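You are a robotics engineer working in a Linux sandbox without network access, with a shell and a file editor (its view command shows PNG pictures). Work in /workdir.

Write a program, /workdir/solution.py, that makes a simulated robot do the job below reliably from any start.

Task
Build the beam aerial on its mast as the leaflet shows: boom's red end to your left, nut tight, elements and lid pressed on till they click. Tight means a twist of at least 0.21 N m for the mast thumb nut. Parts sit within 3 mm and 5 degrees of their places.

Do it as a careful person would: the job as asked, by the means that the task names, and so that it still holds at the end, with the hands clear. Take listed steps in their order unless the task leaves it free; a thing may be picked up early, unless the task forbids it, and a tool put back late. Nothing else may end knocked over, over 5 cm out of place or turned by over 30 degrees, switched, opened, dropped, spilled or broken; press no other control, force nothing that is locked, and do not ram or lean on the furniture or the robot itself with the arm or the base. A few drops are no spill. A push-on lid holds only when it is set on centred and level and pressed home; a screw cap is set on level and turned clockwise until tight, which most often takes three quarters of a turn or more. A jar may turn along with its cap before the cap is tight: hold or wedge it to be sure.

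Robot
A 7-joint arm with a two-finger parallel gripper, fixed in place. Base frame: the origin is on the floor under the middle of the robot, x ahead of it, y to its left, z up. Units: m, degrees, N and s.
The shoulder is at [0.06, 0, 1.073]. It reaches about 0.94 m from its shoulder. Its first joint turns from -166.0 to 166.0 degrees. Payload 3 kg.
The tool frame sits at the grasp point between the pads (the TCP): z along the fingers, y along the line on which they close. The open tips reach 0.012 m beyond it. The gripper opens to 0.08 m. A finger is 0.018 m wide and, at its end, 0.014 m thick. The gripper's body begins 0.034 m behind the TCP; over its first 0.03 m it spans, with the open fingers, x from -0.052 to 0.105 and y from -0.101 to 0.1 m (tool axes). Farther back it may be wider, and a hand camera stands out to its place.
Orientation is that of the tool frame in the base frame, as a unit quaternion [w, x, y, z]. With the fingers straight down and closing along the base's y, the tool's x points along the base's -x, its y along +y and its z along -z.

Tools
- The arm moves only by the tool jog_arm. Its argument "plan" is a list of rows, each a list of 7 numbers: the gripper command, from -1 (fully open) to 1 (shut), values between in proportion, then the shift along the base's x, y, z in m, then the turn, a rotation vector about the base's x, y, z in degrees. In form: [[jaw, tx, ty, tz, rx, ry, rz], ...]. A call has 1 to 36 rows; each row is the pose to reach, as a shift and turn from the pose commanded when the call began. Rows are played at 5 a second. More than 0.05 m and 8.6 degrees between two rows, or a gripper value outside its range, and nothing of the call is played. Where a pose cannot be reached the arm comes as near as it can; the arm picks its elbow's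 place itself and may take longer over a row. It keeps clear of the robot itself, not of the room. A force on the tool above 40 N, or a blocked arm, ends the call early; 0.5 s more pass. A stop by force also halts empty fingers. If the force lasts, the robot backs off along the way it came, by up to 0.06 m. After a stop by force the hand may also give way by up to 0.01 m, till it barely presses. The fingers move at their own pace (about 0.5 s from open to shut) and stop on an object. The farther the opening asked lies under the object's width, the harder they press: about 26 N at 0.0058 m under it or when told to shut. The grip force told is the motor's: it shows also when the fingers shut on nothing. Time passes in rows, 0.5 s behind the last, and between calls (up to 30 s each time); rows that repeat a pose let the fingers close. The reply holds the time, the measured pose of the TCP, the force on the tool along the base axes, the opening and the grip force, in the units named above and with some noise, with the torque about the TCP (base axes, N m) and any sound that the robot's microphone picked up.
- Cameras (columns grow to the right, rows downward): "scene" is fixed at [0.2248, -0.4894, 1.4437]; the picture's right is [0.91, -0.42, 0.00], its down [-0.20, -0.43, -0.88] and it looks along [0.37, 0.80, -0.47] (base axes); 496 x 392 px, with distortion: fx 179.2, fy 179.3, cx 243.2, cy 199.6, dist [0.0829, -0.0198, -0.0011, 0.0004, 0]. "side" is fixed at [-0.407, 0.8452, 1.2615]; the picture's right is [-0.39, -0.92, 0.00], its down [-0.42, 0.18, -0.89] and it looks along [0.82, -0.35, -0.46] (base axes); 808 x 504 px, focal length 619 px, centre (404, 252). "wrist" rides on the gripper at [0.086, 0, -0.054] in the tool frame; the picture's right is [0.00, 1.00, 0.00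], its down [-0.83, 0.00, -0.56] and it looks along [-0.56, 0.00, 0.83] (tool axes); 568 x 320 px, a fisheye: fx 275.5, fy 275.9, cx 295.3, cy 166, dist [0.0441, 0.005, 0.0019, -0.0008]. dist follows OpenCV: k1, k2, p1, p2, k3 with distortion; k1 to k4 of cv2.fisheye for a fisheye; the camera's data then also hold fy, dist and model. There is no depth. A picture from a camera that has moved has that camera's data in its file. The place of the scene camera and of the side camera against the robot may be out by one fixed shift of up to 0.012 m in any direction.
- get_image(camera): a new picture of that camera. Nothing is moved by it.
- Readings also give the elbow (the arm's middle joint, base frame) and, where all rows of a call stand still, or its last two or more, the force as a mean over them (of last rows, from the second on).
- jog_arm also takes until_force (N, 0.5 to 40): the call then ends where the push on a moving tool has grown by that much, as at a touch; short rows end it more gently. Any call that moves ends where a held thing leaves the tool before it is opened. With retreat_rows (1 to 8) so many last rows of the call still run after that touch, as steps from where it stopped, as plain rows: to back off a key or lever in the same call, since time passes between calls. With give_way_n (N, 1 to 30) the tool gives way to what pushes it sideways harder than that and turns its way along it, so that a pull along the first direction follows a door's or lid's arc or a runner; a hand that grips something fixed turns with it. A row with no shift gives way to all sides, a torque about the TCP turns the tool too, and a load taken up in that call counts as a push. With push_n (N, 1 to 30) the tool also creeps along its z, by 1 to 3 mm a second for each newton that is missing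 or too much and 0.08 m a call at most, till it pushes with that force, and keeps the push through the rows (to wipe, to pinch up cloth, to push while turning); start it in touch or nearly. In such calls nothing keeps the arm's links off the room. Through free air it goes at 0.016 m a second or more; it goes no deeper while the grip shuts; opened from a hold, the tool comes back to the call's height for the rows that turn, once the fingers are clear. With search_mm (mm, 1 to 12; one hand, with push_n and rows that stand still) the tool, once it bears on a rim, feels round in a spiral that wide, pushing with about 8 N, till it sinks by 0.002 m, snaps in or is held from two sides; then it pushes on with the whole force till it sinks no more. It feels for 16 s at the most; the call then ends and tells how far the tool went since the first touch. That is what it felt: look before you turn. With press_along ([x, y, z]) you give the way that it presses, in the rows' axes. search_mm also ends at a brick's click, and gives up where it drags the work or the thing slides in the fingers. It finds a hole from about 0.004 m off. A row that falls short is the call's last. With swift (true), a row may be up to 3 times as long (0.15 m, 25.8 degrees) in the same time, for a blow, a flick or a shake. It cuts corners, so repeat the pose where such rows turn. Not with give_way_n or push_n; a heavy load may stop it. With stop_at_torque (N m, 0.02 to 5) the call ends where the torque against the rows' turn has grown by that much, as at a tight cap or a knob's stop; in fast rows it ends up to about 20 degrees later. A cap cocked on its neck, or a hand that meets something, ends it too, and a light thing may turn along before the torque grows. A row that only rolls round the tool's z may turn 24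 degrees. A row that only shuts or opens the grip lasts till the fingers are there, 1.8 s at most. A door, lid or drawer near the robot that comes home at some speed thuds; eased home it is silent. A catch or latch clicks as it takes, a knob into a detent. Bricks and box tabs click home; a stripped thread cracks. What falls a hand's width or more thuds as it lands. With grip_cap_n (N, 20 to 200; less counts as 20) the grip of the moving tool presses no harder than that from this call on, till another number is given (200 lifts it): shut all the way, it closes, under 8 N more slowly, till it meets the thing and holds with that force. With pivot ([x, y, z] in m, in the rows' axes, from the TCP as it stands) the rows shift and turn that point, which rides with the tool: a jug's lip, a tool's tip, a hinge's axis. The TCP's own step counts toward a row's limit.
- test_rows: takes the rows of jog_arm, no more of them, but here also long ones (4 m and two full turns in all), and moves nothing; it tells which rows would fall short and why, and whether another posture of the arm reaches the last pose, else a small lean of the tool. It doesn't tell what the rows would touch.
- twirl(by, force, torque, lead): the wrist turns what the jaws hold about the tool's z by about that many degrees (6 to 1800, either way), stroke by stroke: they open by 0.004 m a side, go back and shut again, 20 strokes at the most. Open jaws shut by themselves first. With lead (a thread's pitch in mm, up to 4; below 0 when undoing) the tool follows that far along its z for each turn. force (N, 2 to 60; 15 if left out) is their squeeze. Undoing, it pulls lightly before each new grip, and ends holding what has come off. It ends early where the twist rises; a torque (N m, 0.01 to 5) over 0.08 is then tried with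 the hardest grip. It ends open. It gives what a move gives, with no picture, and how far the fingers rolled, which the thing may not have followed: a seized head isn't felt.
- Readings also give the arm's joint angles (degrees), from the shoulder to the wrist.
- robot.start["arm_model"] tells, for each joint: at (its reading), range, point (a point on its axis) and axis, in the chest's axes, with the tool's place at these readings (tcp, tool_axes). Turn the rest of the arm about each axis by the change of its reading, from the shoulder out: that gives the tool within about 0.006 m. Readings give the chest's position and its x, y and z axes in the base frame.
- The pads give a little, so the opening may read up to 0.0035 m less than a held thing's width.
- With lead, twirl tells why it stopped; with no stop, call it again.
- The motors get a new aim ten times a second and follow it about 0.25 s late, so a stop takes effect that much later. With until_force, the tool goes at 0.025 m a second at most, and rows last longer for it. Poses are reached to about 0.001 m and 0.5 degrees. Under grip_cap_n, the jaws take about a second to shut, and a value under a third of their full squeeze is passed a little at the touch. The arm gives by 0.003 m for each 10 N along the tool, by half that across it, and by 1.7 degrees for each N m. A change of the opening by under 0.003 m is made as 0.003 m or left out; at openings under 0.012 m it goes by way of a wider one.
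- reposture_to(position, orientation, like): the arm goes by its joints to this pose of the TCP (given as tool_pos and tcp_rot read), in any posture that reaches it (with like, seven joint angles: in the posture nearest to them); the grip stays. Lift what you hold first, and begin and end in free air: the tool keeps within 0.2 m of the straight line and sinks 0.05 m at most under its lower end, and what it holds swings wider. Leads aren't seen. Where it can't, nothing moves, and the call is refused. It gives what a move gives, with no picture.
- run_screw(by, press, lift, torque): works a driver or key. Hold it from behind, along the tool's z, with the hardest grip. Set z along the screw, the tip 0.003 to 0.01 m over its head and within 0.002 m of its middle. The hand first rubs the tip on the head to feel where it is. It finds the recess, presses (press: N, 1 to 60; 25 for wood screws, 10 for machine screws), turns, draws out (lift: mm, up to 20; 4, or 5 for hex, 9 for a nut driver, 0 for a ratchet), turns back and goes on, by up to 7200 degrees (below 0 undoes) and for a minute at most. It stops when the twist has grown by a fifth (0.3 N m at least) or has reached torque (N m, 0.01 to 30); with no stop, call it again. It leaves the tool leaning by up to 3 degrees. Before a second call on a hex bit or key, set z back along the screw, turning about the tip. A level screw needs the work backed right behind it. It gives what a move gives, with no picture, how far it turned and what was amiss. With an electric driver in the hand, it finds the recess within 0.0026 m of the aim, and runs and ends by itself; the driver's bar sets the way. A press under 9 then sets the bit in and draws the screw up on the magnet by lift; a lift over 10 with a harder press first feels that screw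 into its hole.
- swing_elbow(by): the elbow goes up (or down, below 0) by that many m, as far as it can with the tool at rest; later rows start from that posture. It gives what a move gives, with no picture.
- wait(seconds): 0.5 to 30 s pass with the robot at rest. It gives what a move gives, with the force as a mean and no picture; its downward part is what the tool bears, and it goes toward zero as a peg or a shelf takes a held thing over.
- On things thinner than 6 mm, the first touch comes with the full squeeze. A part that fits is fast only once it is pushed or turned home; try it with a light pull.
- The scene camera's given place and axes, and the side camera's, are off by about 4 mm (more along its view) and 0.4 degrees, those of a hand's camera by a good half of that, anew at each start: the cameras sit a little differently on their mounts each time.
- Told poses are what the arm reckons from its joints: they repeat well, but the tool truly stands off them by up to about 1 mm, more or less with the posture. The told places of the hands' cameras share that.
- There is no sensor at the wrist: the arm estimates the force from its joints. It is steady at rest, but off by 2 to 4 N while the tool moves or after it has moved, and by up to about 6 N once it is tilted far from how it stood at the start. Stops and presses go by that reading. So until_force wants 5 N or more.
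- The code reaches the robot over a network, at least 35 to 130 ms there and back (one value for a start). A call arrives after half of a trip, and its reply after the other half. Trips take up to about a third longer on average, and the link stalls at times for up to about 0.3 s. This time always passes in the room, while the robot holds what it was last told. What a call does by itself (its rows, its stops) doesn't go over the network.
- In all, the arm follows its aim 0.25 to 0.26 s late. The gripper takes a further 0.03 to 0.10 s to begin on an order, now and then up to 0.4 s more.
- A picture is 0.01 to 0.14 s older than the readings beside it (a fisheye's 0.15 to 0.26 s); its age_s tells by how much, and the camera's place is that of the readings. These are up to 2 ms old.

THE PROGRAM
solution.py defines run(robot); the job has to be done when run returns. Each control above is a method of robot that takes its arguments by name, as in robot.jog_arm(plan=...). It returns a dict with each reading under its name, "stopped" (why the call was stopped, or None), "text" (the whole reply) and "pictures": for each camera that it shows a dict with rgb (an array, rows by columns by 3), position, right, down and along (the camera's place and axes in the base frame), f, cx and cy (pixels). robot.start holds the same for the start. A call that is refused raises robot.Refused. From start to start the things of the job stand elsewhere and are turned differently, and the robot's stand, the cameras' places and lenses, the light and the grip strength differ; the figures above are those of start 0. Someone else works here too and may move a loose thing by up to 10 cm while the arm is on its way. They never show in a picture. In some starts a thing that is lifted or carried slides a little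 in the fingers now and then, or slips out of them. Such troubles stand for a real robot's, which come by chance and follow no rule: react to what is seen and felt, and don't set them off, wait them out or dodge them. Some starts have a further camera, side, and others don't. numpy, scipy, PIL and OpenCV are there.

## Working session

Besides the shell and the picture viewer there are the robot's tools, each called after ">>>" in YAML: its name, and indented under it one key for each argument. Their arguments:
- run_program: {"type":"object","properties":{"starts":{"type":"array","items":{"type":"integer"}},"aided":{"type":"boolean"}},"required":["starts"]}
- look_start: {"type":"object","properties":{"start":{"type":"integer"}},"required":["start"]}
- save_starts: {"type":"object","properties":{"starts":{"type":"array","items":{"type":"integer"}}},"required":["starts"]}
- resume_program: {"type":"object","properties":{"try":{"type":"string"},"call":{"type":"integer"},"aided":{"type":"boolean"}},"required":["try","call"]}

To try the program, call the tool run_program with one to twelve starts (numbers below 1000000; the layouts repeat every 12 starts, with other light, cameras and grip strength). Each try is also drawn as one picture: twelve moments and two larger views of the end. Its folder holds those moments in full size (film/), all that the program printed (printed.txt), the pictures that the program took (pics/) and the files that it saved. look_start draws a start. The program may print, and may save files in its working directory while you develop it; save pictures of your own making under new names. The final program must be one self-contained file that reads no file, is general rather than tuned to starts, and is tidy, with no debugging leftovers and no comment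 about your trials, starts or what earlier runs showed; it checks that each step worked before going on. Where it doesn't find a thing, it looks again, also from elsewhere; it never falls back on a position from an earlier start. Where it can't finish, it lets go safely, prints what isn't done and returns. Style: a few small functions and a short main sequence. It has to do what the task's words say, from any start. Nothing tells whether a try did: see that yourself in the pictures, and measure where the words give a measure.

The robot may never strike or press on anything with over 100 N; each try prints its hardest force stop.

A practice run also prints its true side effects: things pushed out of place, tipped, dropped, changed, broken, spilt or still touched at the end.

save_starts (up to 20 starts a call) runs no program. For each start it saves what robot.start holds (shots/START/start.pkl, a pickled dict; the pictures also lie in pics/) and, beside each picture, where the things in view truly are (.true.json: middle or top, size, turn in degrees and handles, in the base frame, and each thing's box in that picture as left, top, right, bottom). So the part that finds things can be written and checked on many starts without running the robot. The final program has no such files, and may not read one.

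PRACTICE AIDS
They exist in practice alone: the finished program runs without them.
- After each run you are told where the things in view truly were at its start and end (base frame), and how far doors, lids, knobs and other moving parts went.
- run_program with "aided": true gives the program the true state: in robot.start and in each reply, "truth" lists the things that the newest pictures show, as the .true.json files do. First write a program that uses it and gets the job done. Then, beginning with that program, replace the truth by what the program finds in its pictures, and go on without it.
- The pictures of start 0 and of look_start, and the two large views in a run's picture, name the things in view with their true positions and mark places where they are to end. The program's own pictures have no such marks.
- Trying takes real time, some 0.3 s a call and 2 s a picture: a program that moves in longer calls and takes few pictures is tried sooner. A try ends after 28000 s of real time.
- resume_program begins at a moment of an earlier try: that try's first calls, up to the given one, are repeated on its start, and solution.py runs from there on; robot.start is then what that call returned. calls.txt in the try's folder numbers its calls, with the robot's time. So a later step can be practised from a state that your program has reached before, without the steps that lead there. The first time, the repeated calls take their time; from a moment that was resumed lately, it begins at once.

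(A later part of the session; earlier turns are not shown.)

```bash
cd /workdir && cat src/10_geometry.py src/20_pictures.py src/30_models.py src/40_fit.py
```

```text
"""Build the beam aerial on its mast: boom, thumb nut, eight elements, dipole lid.

Every thing is a small model of boxes and cylinders. The models are fitted to the
edges in the hand camera's pictures, and the same models serve to plan grips and
moves that keep clear of everything else.
"""
import collections
import contextlib
import functools
import itertools
from dataclasses import dataclass

import cv2
import numpy as np
from scipy import ndimage
from scipy.spatial import cKDTree
from scipy.spatial.transform import Rotation

MM = 0.001
TABLE = 0.74
UP = np.array([0.0, 0.0, 1.0])


class Trouble(Exception):
    """A step did not go as planned."""


# ---------------------------------------------------------------- poses

def pose(place=(0, 0, 0), axes=np.eye(3)):
    result = np.eye(4)
    result[:3, :3], result[:3, 3] = axes, place
    return result


def shift(x=0.0, y=0.0, z=0.0):
    return pose((x, y, z))


def turn(axis, degrees):
    i, j = {'x': (1, 2), 'y': (2, 0), 'z': (0, 1)}[axis]
    result = np.eye(4)
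    result[i, i] = result[j, j] = np.cos(np.radians(degrees))
    result[j, i] = np.sin(np.radians(degrees))
    result[i, j] = -result[j, i]
    return result


def inverse(frame):
    return pose(-frame[:3, 3] @ frame[:3, :3], frame[:3, :3].T)


def apply(frame, points):
    return np.asarray(points) @ frame[:3, :3].T + frame[:3, 3]


def twist(step):
    """The pose for a shift and a rotation vector (radians)."""
    return pose(step[:3], Rotation.from_rotvec(step[3:]).as_matrix())


def unit(vectors):
    return vectors / (np.linalg.norm(vectors, axis=-1, keepdims=True) + 1e-12)


def wrap(degrees):
    return (degrees + 180) % 360 - 180


def heading(vector):
    return np.degrees(np.arctan2(vector[1], vector[0]))


def gap(a, b):
    """Distance (m) and angle (degrees) between two poses."""
    cosine = (np.trace(a[:3, :3].T @ b[:3, :3]) - 1) / 2
    return np.linalg.norm(a[:3, 3] - b[:3, 3]), np.degrees(np.arccos(np.clip(cosine, -1, 1)))


# ---------------------------------------------------------------- shapes

@dataclass
class Solid:
    """A box, or a cylinder along its own z. Unless drawn, its edges are not looked for."""
    is_round: bool
    frame: np.ndarray
    half: np.ndarray
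    paint: str
    drawn: bool = True


def box(x, y, z, paint, frame=np.eye(4), drawn=True):
    """A box from its extents in mm; a single number stands for plus and minus that much."""
    ends = np.array([(-e, e) if np.isscalar(e) else sorted(e) for e in (x, y, z)]) * MM
    return Solid(False, frame @ pose(ends.mean(1)), (ends[:, 1] - ends[:, 0]) / 2, paint, drawn)


def bar(start, end, radius, paint, drawn=True):
    """A cylinder between two points, in mm."""
    start, end = np.array(start) * MM, np.array(end) * MM
    z = unit(end - start)
    x = unit(np.cross(z, np.eye(3)[np.argmin(abs(z))]))
    half = np.array([radius * MM, radius * MM, np.linalg.norm(end - start) / 2])
    return Solid(True, pose((start + end) / 2, np.array([x, np.cross(z, x), z]).T), half, paint, drawn)


def post(radius, low, high, paint, x=0, y=0, drawn=True):
    return bar((x, y, low), (x, y, high), radius, paint, drawn)


def spread(half, step):
    """Evenly spaced numbers within plus and minus half, ends included."""
    return np.linspace(-half, half, int(np.ceil(2 * half / step)) + 1)


def scattered(points, count):
    """So many of the points, as far apart as they can be."""
    chosen, distances = [0], np.inf
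    while len(chosen) < count:
        distances = np.minimum(distances, np.linalg.norm(points - points[chosen[-1]], axis=1))
        chosen.append(distances.argmax())
    return points[chosen]


class Shape:
    def __init__(self, solids, step=2 * MM):
        self.solids, self.step = solids, step
        self.is_round = np.array([s.is_round for s in solids])
        self.axes = np.array([s.frame[:3, :3] for s in solids])
        self.centres = np.array([s.frame[:3, 3] for s in solids])
        self.half = np.array([s.half for s in solids])
        self.patches = [apply(s.frame, self._skin(s, 2 * step)) for s in solids]
        self.skin = np.vstack(self.patches)
        self.middle, self.extent = (self.skin.min(0) + self.skin.max(0)) / 2, np.ptp(self.skin, axis=0) / 2
        self.radius = np.linalg.norm(self.skin - self.middle, axis=1).max()
        edges = [(apply(s.frame, at), *(v @ s.frame[:3, :3].T for v in vectors), np.full(len(at), i))
                 for i, s in enumerate(solids) if s.drawn for at, *vectors in self._edges(s, step)]
        self.edges = [np.concatenate(column) for column in zip(*edges)]

    @staticmethod
    def _skin(solid, step):
        """Points on the surface."""
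        x, y, z = (spread(h, step) for h in solid.half)
        grid = np.stack(np.meshgrid(x, y, z), -1).reshape(-1, 3)
        grid = grid[(abs(grid) > solid.half - 1e-9).any(1)]
        if solid.is_round:
            grid[:, :2] = unit(grid[:, :2]) * abs(grid[:, :2]).max(1, keepdims=True)
        return grid

    @staticmethod
    def _edges(solid, step):
        """Points on the sharp edges, with the edge's direction and the normals of its two faces."""
        eye = np.eye(3)
        if solid.is_round:
            angles = np.linspace(0, 2 * np.pi, max(8, int(2 * np.pi * solid.half[0] / step)), endpoint=False)
            out = np.stack([np.cos(angles), np.sin(angles), 0 * angles], 1)
            for side in (-1, 1):
                cap = 0 * out + side * eye[2]
                yield out * solid.half[0] + cap * solid.half[2], np.cross(eye[2], out), cap, out
            return
        for k, a, b in itertools.product(range(3), (-1, 1), (-1, 1)):
            along = spread(solid.half[k], step)
            along = (along[1:, None] + along[:-1, None]) / 2 * eye[k]
            first, second = 0 * along + a * eye[k - 1], 0 * along + b * eye[k - 2]
            yield along + (first + second) * solid.half, 0 * along + eye[k], first, second

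    def local(self, points):
        return np.matmul(points[None] - self.centres[:, None], self.axes)

    def distance(self, points):
        """Signed distance of each point from the shape."""
        local = self.local(points)
        local[self.is_round, :, 0] = np.hypot(local[self.is_round, :, 0], local[self.is_round, :, 1])
        local[self.is_round, :, 1] = 0
        over = abs(local) - self.half[:, None]
        return (np.linalg.norm(np.maximum(over, 0), axis=2) + np.minimum(over.max(2), 0)).min(0)

    def nearest(self, points, most=20 * MM):
        """The distance to the nearest of the points, up to so much."""
        return self.distance(points[(abs(points - self.middle) < self.extent + most).all(1)]).min(initial=most)

    def hides(self, eye, points, grow):
        """Whether the shape, grown by that much, stands between the eye and each point."""
        start = self.local(eye[None])
        ray = self.local(points) - start + 1e-12
        half = np.maximum(self.half + grow, 1e-5)[:, None]
        one, other = (-half - start) / ray, (half - start) / ray
        enter, leave = np.minimum(one, other).max(2), np.maximum(one, other).min(2)
        a, b = (ray[..., :2] ** 2).sum(2), (ray[..., :2] * start[..., :2]).sum(2)
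        square = b * b - a * ((start[..., :2] ** 2).sum(2) - half[..., 0] ** 2)
        root = np.sqrt(np.maximum(square, 0))
        enter = np.where(self.is_round[:, None], np.maximum(enter, (-b - root) / a), enter)
        leave = np.where(self.is_round[:, None], np.minimum(leave, (-b + root) / a), leave)
        return (np.maximum(enter, 0) < np.minimum(leave, 1)).any(0)

    def outline(self, eye):
        """The edges seen from the eye: points, directions, outward normals, solids, and whether each is a crease."""
        at, along, first, second, owner = self.edges
        faces = [((eye - at) * normal).sum(1) > 0 for normal in (first, second)]
        rows = [(at, along, first + second, owner, faces[0] & faces[1], faces[0] | faces[1])]
        for i in np.flatnonzero([s.is_round and s.drawn for s in self.solids]):
            radius, _, half = self.half[i]
            seen_from = (eye - self.centres[i]) @ self.axes[i]
            reach = np.hypot(*seen_from[:2])
            z = spread(half, self.step)
            z = (z[1:, None] + z[:-1, None]) / 2 * self.axes[i][:, 2]
            for side in (-1, 1) if reach > radius else ():
                angle = np.arctan2(seen_from[1], seen_from[0]) + side * np.arccos(radius / reach)
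                out = self.axes[i] @ (np.cos(angle), np.sin(angle), 0)
                rows.append((self.centres[i] + z + radius * out, 0 * z + self.axes[i][:, 2], 0 * z + out,
                             np.full(len(z), i), np.zeros(len(z), bool), np.ones(len(z), bool)))
        *columns, facing = (np.concatenate(column) for column in zip(*rows))
        columns = [column[facing] for column in columns]
        free = ~self.hides(eye, columns[0] + 0.1 * MM * columns[2], -0.02 * MM)
        return [column[free] for column in columns]


# ---------------------------------------------------------------- pictures

# Each colour as log(red/green), log(blue/green) and the mean logarithm, then how far each of them may stray.
PAINTS = {'black': (-0.07, 0.0, 3.6, 0.12, 0.15, 0.75), 'metal': (-0.04, -0.01, 5.3, 0.09, 0.1, 0.75),
          'paper': (-0.03, -0.06, 5.2, 0.07, 0.07, 0.7), 'white': (-0.06, -0.04, 5.2, 0.08, 0.09, 0.75),
          'grey': (-0.11, 0.04, 4.8, 0.07, 0.08, 0.6), 'red': (0.9, -0.1, 4.3, 0.42, 0.25, 1.3),
          'orange': (0.49, -0.68, 4.3, 0.18, 0.35, 1.3), 'yellow': (0.08, -1.2, 4.5, 0.14, 0.42, 1.3),
          'green': (-0.67, -0.58, 4.1, 0.34, 0.22, 1.3), 'blue': (-0.44, 0.6, 4.4, 0.26, 0.2, 1.3),
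          'purple': (0.3, 0.6, 4.4, 0.16, 0.34, 1.3), 'brass': (0.09, -0.62, 4.7, 0.14, 0.27, 1.0),
          'green mat': (-0.41, -0.15, 4.8, 0.13, 0.11, 0.9), 'tan mat': (0.04, -0.21, 4.9, 0.11, 0.1, 0.9),
          'blue mat': (-0.38, 0.27, 4.8, 0.13, 0.13, 0.9)}
MATS = {'green mat': -0.53, 'tan mat': 0.0, 'blue mat': 0.53}
MAT_WIDTH, BENCH_FRONT = 0.53, -0.31


def likeness(tones, paint):
    """From 0 to 1, how much these tones look like the paint."""
    colour, stray = np.array(PAINTS[paint], np.float32).reshape(2, 3)
    return 1 / (1 + (((tones - colour) / stray) ** 2).sum(-1) ** 3)


class View:
    """One picture with its camera; a hand camera's comes with its mount and with the fingers that stand in it."""

    def __init__(self, picture, mount=np.eye(4), cast=0.0, blockers=()):
        self.told = pose(picture['position'], np.array([picture[k] for k in ('right', 'down', 'along')]).T)
        self.frame, self.blockers, self.likes = self.told @ mount, blockers, {}
        self.focal = np.array([picture['f'], picture.get('fy', picture['f'])])
        self.centre = np.array([picture['cx'], picture['cy']])
        self.is_fisheye = picture.get('model') == 'fisheye'
        self.bend = np.array(picture.get('dist', (0, 0)))[:4 if self.is_fisheye else 2]
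        self.rgb = picture['rgb'].astype(np.float32)
        logs = np.log(cv2.GaussianBlur(self.rgb, (0, 0), 0.7) + 8)
        self.tones = np.dstack([logs[..., 0] - logs[..., 1], logs[..., 2] - logs[..., 1], logs.mean(2)]) - np.float32(cast)
        pixels = np.dstack(np.meshgrid(*map(np.arange, self.rgb.shape[1::-1])))
        self.open = self.inside(pixels, 2).astype(np.float32) * (1 - self.cover(blockers, 15))

    @property
    def eye(self):
        return self.frame[:3, 3]

    def project(self, points):
        local = (points - self.eye) @ self.frame[:3, :3]
        aside = np.linalg.norm(local[..., :2], axis=-1, keepdims=True) + 1e-12
        angle = np.arctan2(aside, local[..., 2:])
        radius = angle if self.is_fisheye else np.tan(np.minimum(angle, 1.1))
        bent = radius * (1 + sum(k * radius ** (2 * i + 2) for i, k in enumerate(self.bend)))
        return local[..., :2] / aside * bent * self.focal + self.centre

    def inside(self, pixels, border=6):
        size = np.array(self.rgb.shape[1::-1])
        in_circle = np.linalg.norm(pixels - self.centre, axis=-1) < 1.1 * self.focal[0]
        return ((pixels >= border) & (pixels < size - border)).all(-1) & (in_circle | (not self.is_fisheye))

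    def like(self, paint):
        if paint not in self.likes:
            self.likes[paint] = likeness(self.tones, paint)
        return self.likes[paint]

    def cover(self, items, margin):
        """1 where these shapes stand in the picture, widened by the margin (pixels); else 0."""
        mask = np.zeros(self.rgb.shape[:2], np.uint8)
        for shape, frame in items:
            for patch in shape.patches:
                cv2.fillConvexPoly(mask, cv2.convexHull(self.project(apply(frame, patch)).round().astype(np.int32)), 1)
        return cv2.dilate(mask, np.ones((2 * margin + 1,) * 2, np.uint8))


def sample(image, pixels):
    """The image's values at a table of pixels (rows by columns by 2)."""
    return cv2.remap(image, pixels.astype(np.float32), None, cv2.INTER_LINEAR, borderMode=cv2.BORDER_REPLICATE)


def grid(xs, ys, z):
    x, y = np.meshgrid(xs, ys)
    return np.stack([x, y, 0 * x + z], -1)


def locate_bench(views):
    """The bench's frame from its three mats: x to the right, y to the back, origin amid the tan mat.

    Also tells how clearly the worst of the three showed, from 0 to 1.
    """
    cell, count = 0.01, 261
    span = (np.arange(count) - count // 2) * cell
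    points = grid(span, span, TABLE)
    maps, weights = 0.0, 1e-3
    for view in views:
        pixels = view.project(points)
        tones = sample(view.tones, pixels)
        weight = view.inside(pixels)[..., None] * view.focal[0] / 200 / ((points - view.eye) ** 2).sum(2, keepdims=True)
        like = np.dstack([np.exp(-((tones[..., :2] - PAINTS[mat][:2]) ** 2).sum(2) / 0.03) for mat in MATS])
        maps, weights = maps + weight * like * (tones[..., 2:] > 4.4), weights + weight
    maps = (maps / weights).astype(np.float32)
    best = (-np.inf,)
    for yaw in range(-180, 180, 2):
        level = grid(span, span, 0)
        turned = sample(maps, apply(turn('z', yaw), level)[..., :2] / cell + count // 2)
        strips = cv2.blur(turned, (round(MAT_WIDTH / cell), 25))

        def strip(mat, x, y):
            return np.roll(strips[..., mat], (-round(y / cell), -round(x / cell)), (0, 1))

        own = [strip(i, x, BENCH_FRONT + 0.125) for i, x in enumerate(MATS.values())]
        beyond = [strip(i, x, BENCH_FRONT - 0.125) for i, x in enumerate(MATS.values())]
        score = sum(own) + own[1] - sum(beyond)
        spot = np.unravel_index(score.argmax(), score.shape)
        if score[spot] > best[0]:
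            best = score[spot], turn('z', yaw) @ shift(*level[spot][:2], TABLE), min(o[spot] for o in own)
    return best[1:]


# ---------------------------------------------------------------- models (mm)

SIDES = (-1, 1)


def legs(length, paint):
    return [box(length, (s * 7.9, s * 12.3), (0, 11.2), paint) for s in SIDES]


def element_shape(paint, length):
    """A saddle that straddles the boom (which runs along x), with its rod and its peg."""
    rod = bar((0, -length / 2, 18.8), (0, length / 2, 18.8), 1.8, 'brass')
    return Shape([box(9.8, 12.3, (11.2, 24.4), paint), *legs(9.8, paint), rod, post(2.2, 3, 11.3, None, drawn=False)])


def dipole_shape():
    bend = [(9 * np.cos(a), 48.7 + 9 * np.sin(a)) for a in np.linspace(0, np.pi, 5)]
    solids = [box(15.8, 18.9, (11.2, 24.9), 'black'), box(13, 16.1, (24.9, 31.4), 'black'), *legs(15.8, 'black')]
    for s in SIDES:
        solids += [post(1.9, 31.4, 33.6, None, y=8 * s), bar((9 * s, -48.7, 18.7), (9 * s, 48.7, 18.7), 1.8, 'brass')]
        solids += [bar((a[0], s * a[1], 18.7), (b[0], s * b[1], 18.7), 1.8, 'brass', drawn=False)
                   for a, b in zip(bend, bend[1:])]
    return Shape(solids)


def mast_shape():
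    walls = [box(16, (s * 8.5, s * 13), (59.3, 71), 'black') for s in SIDES]
    return Shape([post(36, 0, 5.2, 'black'), post(9.8, 5.2, 51, None), box(16, 13, (51, 59.3), 'black'),
                  *walls, post(2.7, 59.3, 85.8, None)])


@functools.cache
def finger_shape(face):
    """In the tool frame, with the pads that many mm from the middle."""
    pads = [box(9, (s * face, s * (face + 14)), (-8, 12), None) for s in SIDES]
    return Shape(pads + [box(10, (s * (face + 3), s * (face + out)), span, None)
                         for s in SIDES for out, span in ((19, (-14, -7)), (26, (-34, -14)))], step=10 * MM)


def fingers(opening):
    return finger_shape(round(opening / 2 / MM, 1))


PALM = Shape([box(24, 102, (-46, -34), None), box(32, 102, (-130, -46), None), box((-52, -29), 17, (-84, -44), None),
              box((0, 70), (-95, 0), (-155, -110), None), post(48, -270, -105, None),
              box(15, 14, 12, None, shift(0.0915, 0, -0.066) @ turn('y', -34)), bar((85, 0, -72), (30, 0, -93), 8, None)],
             step=15 * MM)
HOLES = {'white': -178, 'black': -132, 'red': -86, 'orange': -42, 'yellow': 42, 'green': 88, 'blue': 134, 'purple': 180}
ROD_LENGTHS = {'white': 124, 'red': 106, 'orange': 103, 'yellow': 100, 'green': 97, 'blue': 94, 'purple': 91}


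def boom_shape():
    """x runs from the red end through the hole for the mast's stud."""
    holes = [post(3.3 if x == 0 else 2.6, -0.01, 14.71, None, x=x) for x in (0, *HOLES.values())]
    return Shape([box((-194, 194.3), 7.6, (0, 14.7), 'metal'), box((-203.8, -194), 7.7, (0, 14.7), 'red'), *holes])


def nut_shape():
    return Shape([post(13.6, 0, 13.4, 'black'), post(3.2, -0.01, 13.41, None)])


def lid_shape():
    return Shape([box(15.8, 18.8, (0, 12.6), 'grey'), box(13.7, 16.7, (-0.01, 1), None)])


def leaflet_shape():
    """The sheet leans back on its stand; seen from the front, the strip behind its foot has the colour of paper."""
    return Shape([box(210, (0, 2), (0, 297), None, turn('x', -28)), box(205, (3, 40), (0, 1), 'paper', drawn=False),
                  box(190, (40, 170), (0, 1), None, drawn=False)], step=5 * MM)


def colour_probes(shape, rest, count=18):
    """For each paint: points within the resting shape, which must show it, and points beside it, which must not."""
    rng, probes = np.random.default_rng(0), {}
    for paint in dict.fromkeys(s.paint for s in shape.solids if s.paint):
        within = np.vstack([apply(s.frame, rng.uniform(-1, 1, (int(1e5 * np.prod(np.sort(s.half)[1:]) ** 0.75), 3))
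                                  * np.maximum(s.half * (0.8 if s.is_round else 1) - 2 * MM, 0))
                            for s in shape.solids if s.paint == paint])
        if paint == 'brass':
            within = within[Shape([s for s in shape.solids if s.paint != paint]).distance(within) > 5 * MM]
        within = apply(rest, rng.permutation(within)[:300])
        beside = np.tile(within, (8, 1)) + rng.normal(0, 16 * MM, (8 * len(within), 3)) * (1, 1, 0)
        beside = beside[abs(shape.distance(apply(inverse(rest), beside)) - 7 * MM) < 3 * MM]
        probes[paint] = scattered(within, count), scattered(beside, count)
    return probes


class Thing:
    """A model, the ways it can lie on the table, its seat on its host, and its pose (None while it is not found)."""

    def __init__(self, name, shape, rolls=(), symmetry=180, host=None, seat=(0, 0, 0), sink=0):
        self.name, self.shape, self.symmetry = name, shape, symmetry
        self.host, self.offset, self.sink = host, pose(np.array(seat) * MM), sink * MM
        turns = [np.eye(4)] + [turn(*roll) for roll in rolls]
        self.rests = [shift(z=-apply(t, shape.skin)[:, 2].min()) @ t for t in turns]
        self.probes = [colour_probes(shape, rest) for rest in self.rests]
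        self.pose, self.is_loose = None, host is not None

    @property
    def seat(self):
        """Where it will be, or is, in the aerial."""
        return self.host.seat @ self.offset if self.is_loose else self.pose

    @property
    def rest(self):
        """The number of the way it lies."""
        return int(np.argmax([rest[2, :3] @ self.pose[2, :3] for rest in self.rests]))


def make_things():
    """All that has a model; the parts stand in the leaflet's order."""
    tumbles = ('y', 90), ('y', 180)
    mast = Thing('mast', mast_shape())
    boom = Thing('boom', boom_shape(), [('x', 90)], 360, mast, (0, 0, 59.7))
    nut = Thing('nut', nut_shape(), tumbles, 0, boom, (0, 0, 15), sink=1)
    elements = {paint: Thing(paint, dipole_shape() if paint == 'black' else element_shape(paint, ROD_LENGTHS[paint]),
                             tumbles, 180, boom, (x, 0, 4.3), sink=11) for paint, x in HOLES.items()}
    lid = Thing('lid', lid_shape(), [*tumbles, ('x', 90)], 180, elements['black'], (0, 0, 25.5))
    things = mast, Thing('leaflet', leaflet_shape(), symmetry=360), boom, nut, *elements.values(), lid
    return {thing.name: thing for thing in things}


# ---------------------------------------------------------------- fitting models to edges

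FLAT = np.array([20 * MM, 20 * MM, 1e-6, 1e-6, 1e-6, 0.3])


def seen_outline(view, shape, frame, blockers):
    """The shape's outline in its own frame, as far as the view shows it."""
    outline = shape.outline(apply(inverse(frame), view.eye))
    points = apply(frame, outline[0])
    shown = view.inside(view.project(points))
    for other, where in (*blockers, *view.blockers):
        if shown.any() and not (other is shape):
            back = inverse(where)
            shown[shown] = ~other.hides(apply(back, view.eye), apply(back, points[shown]), 0)
    return [column[shown] for column in outline]


def match_edges(view, frame, outline, reach):
    """For each outline point: its place, how its pixel follows it, the way to the picture's edge, and a weight."""
    at, along, out, _, crease = outline
    points = apply(frame, at)
    pixels = view.project(points)
    slopes = np.stack([view.project(points + 1e-5 * axis) - pixels for axis in np.eye(3)], 2) / 1e-5
    tangent = unit(np.einsum('nij,nj->ni', slopes, along @ frame[:3, :3].T))
    normal = tangent[:, ::-1] * (1, -1)
    steps = np.arange(-reach - 1.5, reach + 1.6, 0.5)
    line = pixels[:, None] + steps[:, None] * normal[:, None]
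    profile = sum(sample(view.rgb, line + k * tangent[:, None]) for k in (-1, 0, 1)) / 3
    contrast = np.linalg.norm(profile[:, 4:] - profile[:, :-4], axis=2) / (profile[:, 2:-2].mean(2) + 40)
    peak, steps = contrast[:, 1:-1], steps[3:-3]
    merit = np.minimum(peak, 0.3 + 0.1 * peak) * (peak >= contrast[:, 2:]) * (peak > contrast[:, :-2])
    best = np.arange(len(at)), (merit * np.exp(-1.4 * (steps / reach) ** 2)).argmax(1)
    light = profile ** 2.2
    rise = np.log(np.linalg.norm(light[:, 4:] - light[:, :-4], axis=2) + 1)
    before, middle, after = (rise[best[0], best[1] + k] for k in range(3))
    fine = np.clip((after - before) / np.maximum(2 * middle - before - after, 0.02) / 4, -0.9, 0.9)
    weight = np.clip((peak[best] - 0.05) / 0.25, 0, 1) * (merit[best] > 0) * np.where(crease, 0.4, 1)
    return points, np.einsum('ni,nij->nj', normal, slopes), steps[best[1]] + fine, weight


def normal_equations(view, frame, outline, reach):
    """For a step of the thing (about its origin, base axes) and one of the camera (its own axes)."""
    points, slopes, offsets, weights = match_edges(view, frame, outline, reach)
    axes = view.frame[:3, :3]
    rows = np.hstack([slopes, np.cross(points - frame[:3, 3], slopes),
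                      -slopes @ axes, -np.cross(points - view.eye, slopes) @ axes, offsets[:, None]])
    return rows.T @ (rows * (weights / (1 + (offsets / (0.35 * reach)) ** 2))[:, None])


def nudged(frame, step):
    return pose(frame[:3, 3] + step[:3], twist(step)[:3, :3] @ frame[:3, :3])


def fit(shape, frame, views, blockers=(), freedom=FLAT, axes=np.eye(3), reach=6):
    """The pose that lays the shape's outline on the pictures' edges; freedom (in those axes) holds it near the given one."""
    total, both = np.zeros(6), np.kron(np.eye(2), axes)
    stiffness = both @ np.diag(4 / np.square(freedom)) @ both.T
    for i, reach in enumerate(np.round(2 * np.geomspace(reach, 1.5, 8)) / 2):
        now = nudged(frame, total)
        if i % 4 == 0:
            outlines = [(view, seen_outline(view, shape, now, blockers)) for view in views]
        sums = sum((normal_equations(view, now, o, reach) for view, o in outlines if len(o[0])), np.zeros((13, 13)))
        total += np.linalg.solve(sums[:6, :6] + stiffness, sums[:6, 12] - stiffness @ total)
    return nudged(frame, total)


def calibrate(things, views):
    """The hand camera's true place against the told one, from the same things seen from many places."""
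    mount = inverse(views[0].told) @ views[0].frame
    blockers = [(thing.shape, thing.pose) for thing in things]
    outlines = [[seen_outline(view, thing.shape, thing.pose, blockers) for view in views] for thing in things]
    for reach in (5, 4, 3, 3, 2, 2, 1.5, 1.5):
        size = 6 * len(things) + 7
        sums = np.diag(np.r_[np.tile(1 / FLAT ** 2, len(things)), [1e5] * 3, [1e4] * 3, 0])
        for i, thing in enumerate(things):
            own = np.ix_(*[np.r_[6 * i:6 * i + 6, size - 7:size]] * 2)
            for view, outline in zip(views, outlines[i]):
                sums[own] += normal_equations(view, thing.pose, outline, reach) if len(outline[0]) else 0
        *steps, camera = np.linalg.solve(sums[:-1, :-1], sums[:-1, -1]).reshape(-1, 6)
        mount = mount @ twist(camera)
        for thing, step in zip(things, steps):
            thing.pose = nudged(thing.pose, step)
        for view in views:
            view.frame = view.told @ mount
    return mount
```

```bash
cd /workdir && cat src/45_find.py src/50_arm.py src/55_plan.py
```

```text
# ---------------------------------------------------------------- finding things

CELL = 3 * MM


def edge_support(shape, frame, views, blockers=()):
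    """The share of the outline that lies on edges in the pictures, and how many points of it they show."""
    hits = count = 0.0
    for view in views:
        outline = seen_outline(view, shape, frame, blockers)
        if len(outline[0]):
            _, _, offsets, weights = match_edges(view, frame, outline, 3)
            hits += (weights * np.exp(-offsets ** 2 / 1.5)).sum()
            count += np.where(outline[4], 0.4, 1).sum()
    return hits / max(count, 1), count


class ColourField:
    """How much each cell above a part of the bench looks like a paint, averaged over the views."""

    def __init__(self, views, frame, half_x, half_y):
        self.views, self.frame, self.tones, self.layers = views, frame, {}, {}
        self.xs, self.ys = (CELL * np.arange(-(h // CELL), h // CELL + 1) for h in (half_x, half_y))
        self.pad = 80

    def layer(self, paint, level):
        if level not in self.tones:
            points = apply(self.frame, grid(self.xs, self.ys, level * CELL))
            self.tones[level] = [view.project(points).astype(np.float32) for view in self.views]
        if (paint, level) not in self.layers:
            weights = [sample(view.open, pixels) for view, pixels in zip(self.views, self.tones[level])]
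            likes = [sample(view.like(paint), pixels) for view, pixels in zip(self.views, self.tones[level])]
            mean = (sum(w * like for w, like in zip(weights, likes)) + 0.1) / (sum(weights) + 0.2)
            self.layers[paint, level] = np.pad(mean, self.pad, constant_values=0.5)
        return self.layers[paint, level]

    def mean(self, paint, points):
        """For each cell, the mean over the points, taken as offsets from it."""
        total = np.zeros((len(self.ys), len(self.xs)), np.float32)
        for x, y, level in (points / CELL).round().astype(int):
            total += self.layer(paint, level)[self.pad + y:, self.pad + x:][:len(self.ys), :len(self.xs)]
        return total / len(points)

    def guesses(self, thing, rest, probes):
        """The three most likely poses of the thing lying that way, each with its score."""
        best = best_yaw = 0.0
        full = thing.symmetry if abs(rest[2, 2]) > 0.9 else 360
        for yaw in np.arange(0, max(full, 1), np.degrees(1.5 * CELL / thing.shape.radius)):
            score, *more = (self.mean(paint, apply(turn('z', yaw), within)) - self.mean(paint, apply(turn('z', yaw), beside))
                            for paint, (within, beside) in probes.items())
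            score = score * (0.6 + 0.5 * more[0]) if more else score
            best, best_yaw = np.maximum(best, score), np.where(score > best, yaw, best_yaw)
        for _ in range(3):
            y, x = np.unravel_index(best.argmax(), best.shape)
            yield best[y, x], self.frame @ shift(self.xs[x], self.ys[y]) @ turn('z', best_yaw[y, x]) @ rest
            cv2.circle(best, (int(x), int(y)), 10, 0, -1)


def find(thing, field, others):
    """The thing's best pose in the field, with a merit from 0 to 1."""
    guesses = sorted((g for way in zip(thing.rests, thing.probes) for g in field.guesses(thing, *way)), key=lambda g: -g[0])
    results = []
    for score, frame in guesses:
        if score > max(0.12, 0.55 * guesses[0][0]):
            frame = fit(thing.shape, frame, field.views, others, reach=24 if thing.name == 'leaflet' else 6)
            middle = apply(frame, thing.shape.middle)
            if all(shape.distance(apply(inverse(where), middle[None]))[0] > 5 * MM for shape, where in others):
                share, count = edge_support(thing.shape, frame, field.views, others)
                share *= np.interp(frame[2, 2], (-1, 0, 1), (0.85, 0.96, 1)) * count / (count + 20)
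                results.append((share * min(1, 0.4 + score), (share - 0.4) * count, middle, frame))
    if not results:
        return 0.0, None
    merit, _, place, _ = max(results, key=lambda result: result[0])
    return merit, max((r for r in results if r[0] > 0.8 * merit and np.linalg.norm(r[2] - place) < 0.02), key=lambda r: r[1])[3]


def survey_heights(views, bench, items):
    """Points on all that stands about and has no model: whatever space no view has looked through to a bare mat."""
    step, top = 5 * MM, 0.11
    xs, ys = np.arange(-0.56, 0.56, step), np.arange(BENCH_FRONT - 0.2, 0.45, step)
    floor = grid(xs, ys, 0)
    levels = np.arange(0, top, step)
    free = np.zeros((len(levels), *floor.shape[:2]), bool)
    for view in views:
        pixels = view.project(apply(bench, floor))
        known = sample(view.cover(items, 5).astype(np.float32), pixels) > 0.5
        bare = sum(sample(view.like(mat), pixels) * (abs(xs - x) < MAT_WIDTH / 2 + 0.04) for mat, x in MATS.items()) > 0.3
        clear = (bare | known | (floor[..., 1] < BENCH_FRONT + 0.03)) & (sample(view.open, pixels) > 0.5)
        clear = cv2.morphologyEx(clear.astype(np.uint8), cv2.MORPH_OPEN, np.ones((3, 3), np.uint8))
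        eye = apply(inverse(bench), view.eye)
        for i, z in enumerate(levels[levels < eye[2] - 0.05]):
            through = eye[:2] + (floor[..., :2] - eye[:2]) * eye[2] / (eye[2] - z)
            free[i] |= cv2.remap(clear, ((through - (xs[0], ys[0])) / step).astype(np.float32), None, cv2.INTER_NEAREST) > 0
    solid = ~np.logical_or.accumulate(free) & (floor[..., 1] > BENCH_FRONT + 0.03)
    solid &= cv2.morphologyEx(solid[0].astype(np.uint8), cv2.MORPH_OPEN, np.ones((2, 2), np.uint8)) > 0
    solid = ndimage.binary_dilation(solid & (abs(xs) < 0.5) & (floor[..., 1] < 0.25), np.ones((1, 3, 3)))[1::2, ::2, ::2]
    level, row, column = 2 * np.array(np.nonzero(solid & ~ndimage.binary_erosion(solid)))
    return apply(bench, np.c_[xs[column], ys[row], levels[level] + 2 * step])


# ---------------------------------------------------------------- the arm

SHOULDER = np.array([0.06, 0.0, 1.073])
UPPER_ARM, FOREARM, FOREARM_DIP = 0.3266, 0.3928, np.radians(12.1)
DOWN = pose(axes=np.diag([-1.0, 1.0, -1.0]))
CAMERA = shift(0.086, 0, -0.054) @ turn('y', -34.2)
STILL = (0,) * 6


def attitude(yaw, tilt):
    """The tool with its camera looking along that heading; a tilt above 0 raises the camera."""
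    return turn('z', yaw) @ DOWN @ turn('y', tilt)


def posture(tool):
    """With the elbow up: the wrist's place, the last joint's angle, and the slack (below 0: out of reach)."""
    x, y, z, place = tool[:3].T
    flange = place - 0.2069 * z - SHOULDER
    crank = unit(flange * (1, 1, 0))
    for _ in range(4):
        span = flange - 0.088 * crank
        reach, ahead = np.linalg.norm(span), unit(span * (1, 1, 0))
        corner = np.arccos(min(1, (FOREARM ** 2 + reach ** 2 - UPPER_ARM ** 2) / (2 * FOREARM * reach)))
        pitch = np.arcsin(span[2] / reach) - corner - FOREARM_DIP
        forearm, back = ahead * np.cos(pitch) + UP * np.sin(pitch), UP * np.cos(pitch) - ahead * np.sin(pitch)
        crank = forearm + max(0, 0.2 + back @ z) * back
        crank = unit(crank - (crank @ z) * z)
    roll = wrap(np.degrees(np.arctan2(crank @ y, -crank @ x)) + 45) - 45
    bend = np.degrees(np.arctan2(-back @ z, forearm @ z))
    sway = np.degrees(np.arcsin(abs(ahead[0] * z[1] - ahead[1] * z[0])))
    slack = min((0.708 - reach) / 0.04, (reach - 0.26) / 0.04, (bend + 8 - 0.3 * sway) / 20, (156 - abs(roll + 45)) / 20)
    return SHOULDER + span, roll, slack


def within_reach(tool):
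    """The pose, drawn in towards the shoulder as far as the arm needs."""
    inward = 0.01 * unit((SHOULDER - tool[:3, 3]) * (1, 1, 0))
    return next((p for p in (pose(i * inward) @ tool for i in range(25)) if posture(p)[2] > 0.05), tool)


def between(start, end, step, angle):
    """Poses along a straight move, turning the way round that the last joint can go."""
    (wrist_a, roll_a, _), (wrist_b, roll_b, _) = posture(start), posture(end)
    yaw = wrap(heading(wrist_b - SHOULDER) - heading(wrist_a - SHOULDER)) - (roll_b - roll_a)
    plain = heading(end[:3, 1]) - heading(start[:3, 1])
    yaw += wrap(plain - yaw)
    lean = Rotation.from_matrix((inverse(start) @ turn('z', -yaw) @ end)[:3, :3]).as_rotvec()
    way = end[:3, 3] - start[:3, 3]
    count = int(np.ceil(max(np.linalg.norm(way) / step, (abs(yaw) + np.degrees(np.linalg.norm(lean))) / angle, 1)))
    return [pose(start[:3, 3] + f * way, (turn('z', f * yaw) @ start @ twist([0, 0, 0, *(f * lean)]))[:3, :3])
            for f in np.arange(1, count + 1) / count]


class Arm:
    """The robot's controls, with the tool's last pose and the opening that the jaws are told."""

    def __init__(self, robot):
        self.robot, self.opening, self.clicks = robot, 0.08, 0
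        self.note(robot.start)

    def note(self, reply):
        self.reply, self.stopped = reply, reply.get('stopped')
        self.tool = pose(reply['tool_pos'], Rotation.from_quat(np.roll(reply['tcp_rot'], -1)).as_matrix())
        self.clicks += any(sound in reply.get('heard', '') for sound in ('snap', 'click'))

    def jog(self, *steps, **options):
        jaw = float(np.clip(1 - self.opening / 0.04, -1, 1))
        self.note(self.robot.jog_arm(plan=[[jaw, *map(float, step)] for step in steps], **options))
        if 'left the tool' in (self.stopped or ''):
            raise Trouble('the part slipped out of the fingers')

    def move(self, *goals, step=0.04, **options):
        """Go through these poses in straight lines; tells whether nothing stopped the arm."""
        path = [self.tool]
        for goal in goals:
            path += between(path[-1], goal, step, 7)
        while len(path) > 1:
            count = next((i for i, p in enumerate(path) if i > 36 or gap(p, self.tool)[1] > 150), len(path))
            self.jog(*((*(p[:3, 3] - self.tool[:3, 3]),
                        *Rotation.from_matrix(p[:3, :3] @ self.tool[:3, :3].T).as_rotvec(degrees=True))
                       for p in path[1:count]), **options)
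            if self.stopped:
                return False
            path = path[count - 1:]
        return True

    def set_jaws(self, opening):
        self.opening = opening
        self.jog(STILL, STILL)

    def settle(self):
        self.note(self.robot.wait(seconds=0.5))


# ---------------------------------------------------------------- grips and room for the hand

PALM_MARGIN = 3 * MM
STANDOFF = 45 * MM
SEAT = -1


@dataclass
class Grip:
    """The tool's pose in the thing's frame, the width between the pads, and the area (mm²) that each pad bears on."""
    tool: np.ndarray
    width: float
    area: float


def lowest(tool, opening):
    """The height of the hand's lowest point; the palm counts with its margin."""
    return min(apply(tool, fingers(opening).skin)[:, 2].min(), apply(tool, PALM.skin)[:, 2].min() - PALM_MARGIN)


@functools.cache
def flanks(thing):
    """For each way to pinch the thing: a frame amid it, the width, and maps of what the pads meet and what juts out."""
    size = np.r_[thing.shape.half[0, :2], (thing.shape.half[0, 2] + thing.shape.centres[0, 2]) / 2]
    plane = grid(*[np.arange(-29.5, 30) * MM] * 2, 0).reshape(-1, 3)[:, (0, 2, 1)]
    ways = [turn('z', a) for a in range(0, 360, 90 if thing.symmetry else 30)] + [turn('x', a) for a in (-90, 90)]
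    found = []
    for way, x in itertools.product(ways, (-30 * MM, 30 * MM) if thing.name == 'boom' else (0,)):
        frame = shift(x, 0, size[2]) @ way @ DOWN
        half = np.linalg.norm(frame[:3, 1] * size)
        inner, outer = (np.array([thing.shape.distance(apply(frame, plane + (0, s * (half + out), 0))) for s in SIDES])
                        for out in (-0.5 * MM, 2.5 * MM))
        if half < 30 * MM:
            found.append((frame, 2 * half, plane[inner.max(0) < 0], plane[outer.min(0) < 0.7 * MM]))
    return found


@functools.cache
def grips(thing, *rests):
    """Grips that keep the hand off the table with the thing in any of these rests, or off its host in its seat."""
    floors = [shift(z=-thing.sink) if rest == SEAT else thing.rests[rest] for rest in rests]
    is_twirled = thing.name == 'nut' and SEAT in rests
    sides = np.arange(-12, 13, 2)[:, None] * MM * (not is_twirled)
    found = []
    for (frame, width, face, jut), angle in itertools.product(flanks(thing), range(0, 1 if is_twirled else 360, 5)):
        tools = [floor @ frame @ turn('y', angle) for floor in floors]
        if any(abs(tool[2, 1]) > 0.1 or tool[2, 2] > -0.4 for tool in tools):
            continue
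        face, jut = (apply(turn('y', -angle), points) for points in (face, jut))
        depths = np.where(abs(jut[:, 0] - sides) < 9.5 * MM, jut[:, 2] - 12.7 * MM, 0).min(1, keepdims=True, initial=0)
        for tool in tools:
            depths = np.minimum(depths, (lowest(tool, width) + sides * tool[2, 0] - 2 * MM) / -tool[2, 2])
        areas = ((abs(face[:, 0] - sides) < 9 * MM) & (abs(face[:, 2] - depths - 2 * MM) < 10 * MM)).sum(1)
        best = np.argmax(areas * (1 - abs(sides[:, 0]) / (60 * MM)))
        tool = frame @ turn('y', angle) @ shift(sides[best, 0], 0, depths[best, 0])
        if areas[best] >= min(50, len(face) / 4) and PALM.nearest(apply(inverse(tool), thing.shape.skin)) > PALM_MARGIN:
            found.append(Grip(tool, width, areas[best]))
    return found


class Scene:
    """What stands about, as points."""

    def __init__(self, items, clutter):
        self.points = np.vstack([clutter, *(apply(frame, shape.skin) for shape, frame in items)])

    def room(self, tool, opening, load=None):
        """How far hand, wrist and load (a shape and its pose in the tool) stay from everything; below 0 if out of reach."""
        wrist, _, slack = posture(tool)
        if slack < 0 or wrist[2] < TABLE + 0.08:
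            return -1.0
        local = apply(inverse(tool), self.points)
        room = min(fingers(opening).nearest(local), PALM.nearest(local) - PALM_MARGIN,
                   np.sqrt(((self.points - wrist) ** 2).sum(1).min(initial=1)) - 0.09)
        return min(room, load[0].nearest(apply(inverse(load[1]), local))) if load else room

    def way_out(self, tool, opening, ways, load=None):
        """The first of the ways (lists of shifts) along which the hand gets away and then up; None if there is none."""
        least = min(self.room(tool, opening, load) - 0.5 * MM, 2 * MM)
        for way in ways:
            corners = [np.zeros(3), *way, way[-1] + 0.08 * UP]
            shifts = (s for a, b in zip(corners, corners[1:]) for s in np.linspace(a, b, 2 + int(np.linalg.norm(b - a) / 0.015))[1:])
            if all(self.room(pose(s) @ tool, opening, load) >= least for s in shifts):
                return way

    def route(self, start, goal, opening, load):
        """Poses from start to goal through free air, as low as is safe."""
        def eased(tool, height):
            low = min(lowest(tool, opening), apply(tool @ load[1], load[0].skin)[:, 2].min() if load else np.inf)
            return within_reach(shift(z=max(0, TABLE + height - low)) @ tool)

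        def room(height):
            return min(self.room(tool, opening, load) for tool in paths[height][1:-1] or [goal])

        line = [start, *between(start, goal, 0.03, 6.9)]
        paths = {height: [eased(tool, height) for tool in line] for height in (0.05, 0.08, 0.11, 0.14, 0.18, 0.24)}
        path = paths[next((height for height in paths if room(height) > 10 * MM), None) or max(paths, key=room)]
        return [path[0], *path, path[-1], goal]


@dataclass
class Stance:
    """The hand at a thing: how wide it opens there, and its ways out, empty and loaded."""
    opening: float
    cost: float
    empty: list
    loaded: list


def stance(scene, thing, frame, grip, least, lifts):
    """The stance at the thing in that pose, with the least room asked for; None if there is none."""
    tool = frame @ grip.tool
    slack = posture(tool)[2]
    if slack < 0.1 or scene.room(tool, grip.width + 3.6 * MM) < least:
        return None
    room, opening = max((min(play, scene.room(tool, grip.width + 2 * play)), grip.width + 2 * play)
                        for play in (1.8 * MM, 3 * MM, 5 * MM, 7 * MM))
    back, inward = -STANDOFF * tool[:3, 2], 0.07 * unit((SHOULDER - tool[:3, 3]) * (1, 1, 0))
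    ways = [[STANDOFF * UP], [back], [2 * back], [0.01 * UP, 0.01 * UP + inward]]
    empty = room >= least and scene.way_out(tool, opening, ways[1:3])
    loaded = empty and (scene.way_out(tool, grip.width, ways, (thing.shape, inverse(grip.tool))) if lifts
                        else scene.way_out(tool, grip.width, ways[:1]))
    if loaded:
        return Stance(opening, 3 * max(0, 0.6 - slack) + 3 * max(0, 1 - room / (5 * MM)), empty, loaded)


def awkwardness(grip, *frames):
    """What speaks against a grip before anything around it is looked at: a lean, a wrist far round, little hold."""
    tools = [frame @ grip.tool for frame in frames]
    return 150 / grip.area + sum(np.arccos(-tool[2, 2].clip(-1, 1)) * 1.5 + abs(posture(tool)[1]) / 400 for tool in tools)
```

```bash
cd /workdir && cat src/57_moves.py src/60_look.py
```

```text
# ---------------------------------------------------------------- choosing the next move

@dataclass
class Move:
    """Take the thing with that grip and bring it to the goal, which is its seat or a place on the table."""
    thing: Thing
    grip: Grip
    goal: np.ndarray
    mounts: bool
    pick: Stance
    place: Stance


class Planner:
    def __init__(self, things, bench, clutter):
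        self.things, self.bench, self.clutter = things, bench, clutter
        self.todo = [thing for thing in things.values() if thing.is_loose]

    def scene(self, without=None, seated=(), loose=True):
        """All but one thing; some may be taken as seated already, and the loose ones may be left out."""
        return Scene([(t.shape, t.seat if t in seated else t.pose) for t in self.things.values()
                      if t is not without and (t in seated or t.pose is not None and (loose or not t.is_loose))], self.clutter)

    @staticmethod
    def picker(scene, thing, frame, least):
        """A function that gives the stance for picking the thing up with a grip, and remembers it."""
        known = {}

        def pick(grip):
            if id(grip) not in known:
                known[id(grip)] = stance(scene, thing, frame, grip, least, True)
            return known[id(grip)]
        return pick

    @staticmethod
    def transfer(scene, thing, start, pick, choices, goals, least):
        """The best move of the thing to one of the goals; None if there is none."""
        best, best_cost = None, np.inf
        options = ((awkwardness(grip, start, goal), grip, goal) for grip in choices for goal in goals)
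        for cost, grip, goal in sorted(options, key=lambda option: option[0]):
            place = cost < best_cost and pick(grip) and cost + pick(grip).cost < best_cost \
                and stance(scene, thing, goal, grip, least, False)
            if place and cost + pick(grip).cost + place.cost < best_cost:
                best, best_cost = Move(thing, grip, goal, False, pick(grip), place), cost + pick(grip).cost + place.cost
        return best

    def mounting(self, scene, thing, start, least):
        seats = [thing.seat @ turn('z', yaw) for yaw in range(0, 360, thing.symmetry or 60)]
        choices = [grip for grip in grips(thing, 0, SEAT) if grip.area > 150 or thing.name == 'nut']
        move = self.transfer(scene, thing, start, self.picker(scene, thing, start, least), choices, seats, 0.3 * MM)
        if move:
            move.mounts = True
        return move

    def spots(self, scene, thing, rest):
        """Poses on the table for the thing in that rest, the roomiest and handiest first."""
        tree, found = cKDTree(scene.points[:, :2]), []
        places = apply(self.bench, grid(np.arange(-0.3, 0.34, 0.015), np.arange(-0.27, 0, 0.015), 0).reshape(-1, 3))
        far = np.linalg.norm((places - SHOULDER)[:, :2], axis=1)
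        merit = -np.linalg.norm(places - thing.pose[:3, 3], axis=1) - 8 * np.maximum(abs(far - 0.55) - 0.12, 0)
        for yaw in range(0, 360, 30):
            lying = pose(axes=self.bench[:3, :3]) @ turn('z', yaw) @ thing.rests[rest]
            footprint = places[:, None] + scattered(apply(lying, thing.shape.skin) * (1, 1, 0), 16)
            room = tree.query(footprint[..., :2], distance_upper_bound=0.04)[0].min(1).clip(0, 0.04)
            scores = np.where((room > 8 * MM) & (apply(inverse(self.bench), footprint)[..., 1].min(1) > BENCH_FRONT),
                              merit + room / 0.04, -np.inf)
            while scores.max() > -np.inf:
                i = scores.argmax()
                found.append((scores[i], pose(places[i]) @ lying))
                scores[np.linalg.norm(places - places[i], axis=1) < 0.04] = -np.inf
        return [frame for _, frame in sorted(found, key=lambda spot: -spot[0])]

    def regrip(self, thing, least):
        """A move to a place on the table that suits the thing better: rolled towards upright if it can be."""
        def righter(rest):
            return 1 if rest == 2 else 0

        now, then = self.scene(thing), self.scene(thing, self.todo[:self.todo.index(thing)])
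        both = Scene([], np.vstack([now.points, then.points]))
        pick = self.picker(now, thing, thing.pose, least)
        for rest in dict.fromkeys((righter(thing.rest), thing.rest)):
            choices = [grip for grip in grips(thing, thing.rest, rest) if pick(grip)]
            for goal in self.spots(both, thing, rest)[:150] if choices else ():
                move = self.transfer(now, thing, thing.pose, pick, choices, [goal], 3 * MM)
                if move and (any(map(self.picker(then, thing, goal, 4 * MM), grips(thing, rest, righter(rest)))) if rest
                             else self.mounting(then, thing, goal, 4 * MM)):
                    return move

    def is_handy(self, scene, thing):
        """Whether the thing can be picked up with ease."""
        pick = self.picker(scene, thing, thing.pose, 4 * MM)
        return any(pick(grip) and pick(grip).cost < 0.8 for grip in grips(thing, thing.rest)
                   if grip.area > 70 and (thing.pose @ grip.tool)[2, 2] < -0.85)

    def next_move(self):
        """Clear away a later part that the next one would shut in, else mount the next, else bring that nearer."""
        thing, *later = self.todo
        if thing.pose is None:
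            raise Trouble(f'the {thing.name} part was not found')
        after = self.scene(seated=[thing], loose=False) if later else None
        shut_in = [other for other in later if other.pose is not None and not self.is_handy(after, other)]
        for other, least in itertools.product(shut_in, (3 * MM, 0.5 * MM)):
            if move := self.regrip(other, least):
                return move
        for least in (3 * MM, 0.5 * MM):
            if move := (thing.rest == 0 and self.mounting(self.scene(thing), thing, thing.pose, least)
                        or self.regrip(thing, least)):
                return move
        near = [other for other in later if other.pose is not None and gap(other.pose, thing.pose)[0] < 0.13]
        for other in sorted(near, key=lambda other: gap(other.pose, thing.pose)[0]):
            if move := self.regrip(other, 0.5 * MM):
                return move
        raise Trouble(f'the hand cannot get at the {thing.name} part')


# ---------------------------------------------------------------- looking at the bench

# Where the hand camera aims on the bench (x, y), from how far, and the tool's yaw and tilt.
SURVEY = ((0, -0.13, 0.38, 0, 20), (-0.19, -0.1, 0.29, 25, 10), (-0.15, 0.05, 0.31, 0, 0), (0.15, 0.05, 0.31, 0, 0),
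          (0.21, -0.1, 0.29, -25, 10), (0, -0.1, 0.27, -75, 10), (0, -0.03, 0.22, 0, 5), (0, -0.1, 0.27, 75, 10))
GAUDY = 'black', 'red', 'orange', 'yellow', 'green', 'blue', 'purple'
IN_HAND = np.array([1 * MM, 0.5 * MM, 1 * MM, 0.01, 0.04, 0.01])


class Workplace:
    """The arm, and all that is known about the bench. While a thing is held, load is its pose in the tool."""

    def __init__(self, robot):
        self.arm, self.things = Arm(robot), make_things()
        self.bench, self.clutter = None, np.empty((0, 3))
        self.mount, self.cast = np.eye(4), np.zeros(3)
        self.held = self.load = self.origin = None
        self.is_fresh = False

    @property
    def planner(self):
        return Planner(self.things, self.bench, self.clutter)

    def items(self):
        """Shapes and poses of all that is found."""
        if self.held:
            self.held.pose = self.arm.tool @ self.load
        return [(thing.shape, thing.pose) for thing in self.things.values() if thing.pose is not None]

    def travel(self, goal):
        opening, load = (self.arm.reply['width'], (self.held.shape, self.load)) if self.held else (self.arm.opening, None)
        if not self.arm.move(*self.planner.scene(self.held).route(self.arm.tool, goal, opening, load), step=0.04):
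            raise Trouble(f'the arm was stopped on its way: {self.arm.stopped}')

    def picture(self):
        self.arm.settle()
        picture = self.arm.robot.get_image(camera='wrist')['pictures']['wrist']
        return View(picture, self.mount, self.cast, [(fingers(self.arm.reply['width']), self.arm.tool)])

    def find_bench(self):
        """From the start's pictures and, as long as the mats are not clear in them, from further ones."""
        views = [View(picture) for picture in self.arm.robot.start['pictures'].values()]
        for yaw in (0, 50, -50, None):
            self.bench, clearness = locate_bench(views)
            if clearness > 0.25:
                return
            if yaw is not None:
                self.travel(turn('z', yaw) @ shift(0.42, 0, TABLE + 0.4) @ attitude(0, 10))
                views.append(self.picture())
        raise Trouble('the bench was not found')

    def overview(self, aside):
        """Pictures of the whole bench from several sides; aside shifts all the viewpoints."""
        self.arm.opening, views = 0.08, []
        scene = self.planner.scene()
        for x, y, distance, yaw, tilt in SURVEY:
            axes = (attitude(heading(self.bench[:3, 1]) + yaw, tilt) @ CAMERA)[:3, :3]
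            tool = pose(apply(self.bench, (x, y, 0) + aside), axes) @ shift(z=-distance) @ inverse(CAMERA)
            raised = [within_reach(shift(z=0.02 * i) @ tool) for i in range(8)]
            self.travel(next((tool for tool in raised if scene.room(tool, 0.08) > 15 * MM), raised[-1]))
            views.append(self.picture())
        mat = apply(self.bench, grid(np.linspace(-0.2, 0.2, 20), np.linspace(-0.25, 0, 20), 0))
        tones = np.vstack([sample(v.tones, v.project(mat))[sample(v.open, v.project(mat)) > 0.9] for v in views])
        cast = np.median(tones, 0) - PAINTS['tan mat'][:3]
        self.cast = self.cast + cast
        for view in views:
            view.tones -= np.float32(cast)
        return views

    def search(self, views, things):
        """Find these things anew; those that do not show lose their pose."""
        field = ColourField(views, self.bench @ shift(0, -0.05), 0.45, 0.29)
        for thing in things:
            thing.pose = None
        for thing in things:
            merit, frame = find(thing, field, self.items())
            if merit > 0.3 and thing.name == 'mast':
                frame = fit(thing.shape, pose(frame[:3, 3], self.bench[:3, :3]), views, self.items())
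            thing.pose = frame if merit > 0.3 else None
            trace('find', thing.name, merit, frame)
        return [thing for thing in things if thing.pose is not None]

    def survey(self):
        """Find all that is not yet in the aerial, and what else stands about. The first time, also gauge the camera."""
        if self.bench is None:
            self.find_bench()
        mast, views = self.things['mast'], []
        for aside in np.array([(0, 0, 0), (0.07, -0.07, 0), (-0.07, 0.04, 0)]):
            views += self.overview(aside)
            is_first = mast.pose is None
            if is_first:
                found = self.search(views, [self.things[name] for name in GAUDY])
                for _ in range(3):
                    self.mount = calibrate(found, views)
            sought = [t for t in self.things.values() if is_first or t.is_loose or t.name == 'leaflet']
            found = self.search(views, sought)
            if is_first:
                self.mount = calibrate([thing for thing in found if thing.name != 'leaflet'], views)
            if all(thing in found for thing in sought if thing.name != 'leaflet'):
                break
        if mast.pose is None:
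            raise Trouble('the mast was not found')
        self.clutter, self.is_fresh = survey_heights(views, self.bench, self.items()), True

    def sighting(self, thing, view, freedom=FLAT, axes=np.eye(3)):
        """The pose near the known one that the view bears out best: its support, how many points show, and the pose."""
        items, found = self.items(), []
        for reach in (3, 9):
            frame = fit(thing.shape, thing.pose, [view], items, freedom, axes, reach)
            share, count = edge_support(thing.shape, frame, [view], items)
            found.append((share - 0.012 * (reach - 3), count, frame))
        return max(found, key=lambda sighting: sighting[0])

    def refit(self, thing, view, freedom=FLAT, axes=np.eye(3)):
        """Correct the thing's pose if the view shows it clearly, and tell whether it does. What it bears follows it."""
        share, count, frame = self.sighting(thing, view, freedom, axes)
        trace('refit', thing.name, share, count, inverse(thing.pose) @ frame)
        if share < (0.3 if gap(frame, thing.pose)[0] < 2 * MM else 0.42):
            return False
        thing.pose = frame
        if thing is self.held:
            self.load = inverse(self.arm.tool) @ frame
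        for other in self.things.values():
            if other.host is thing and not other.is_loose:
                other.pose = frame @ other.offset
        return True

    def refit_load(self, view):
        """Take note of where the held thing is now: it may have slid in the fingers."""
        if not self.refit(self.held, view, IN_HAND, self.arm.tool[:3, :3]):
            raise Trouble(f'the {self.held.name} part has shifted in the fingers')

    def check_neighbours(self, thing, spot, view):
        """Make sure that the loose things around the spot still are where they were."""
        for other in self.planner.todo:
            if other is not thing and other.pose is not None and gap(other.pose, spot)[0] < 0.2:
                share, count, _ = self.sighting(other, view)
                if count > 50 and share < 0.4:
                    trace('neighbour', other.name, share, count)
                if count > 50 and share < 0.2 and not self.is_fresh:
                    raise Trouble(f'the {other.name} part has been moved')
```

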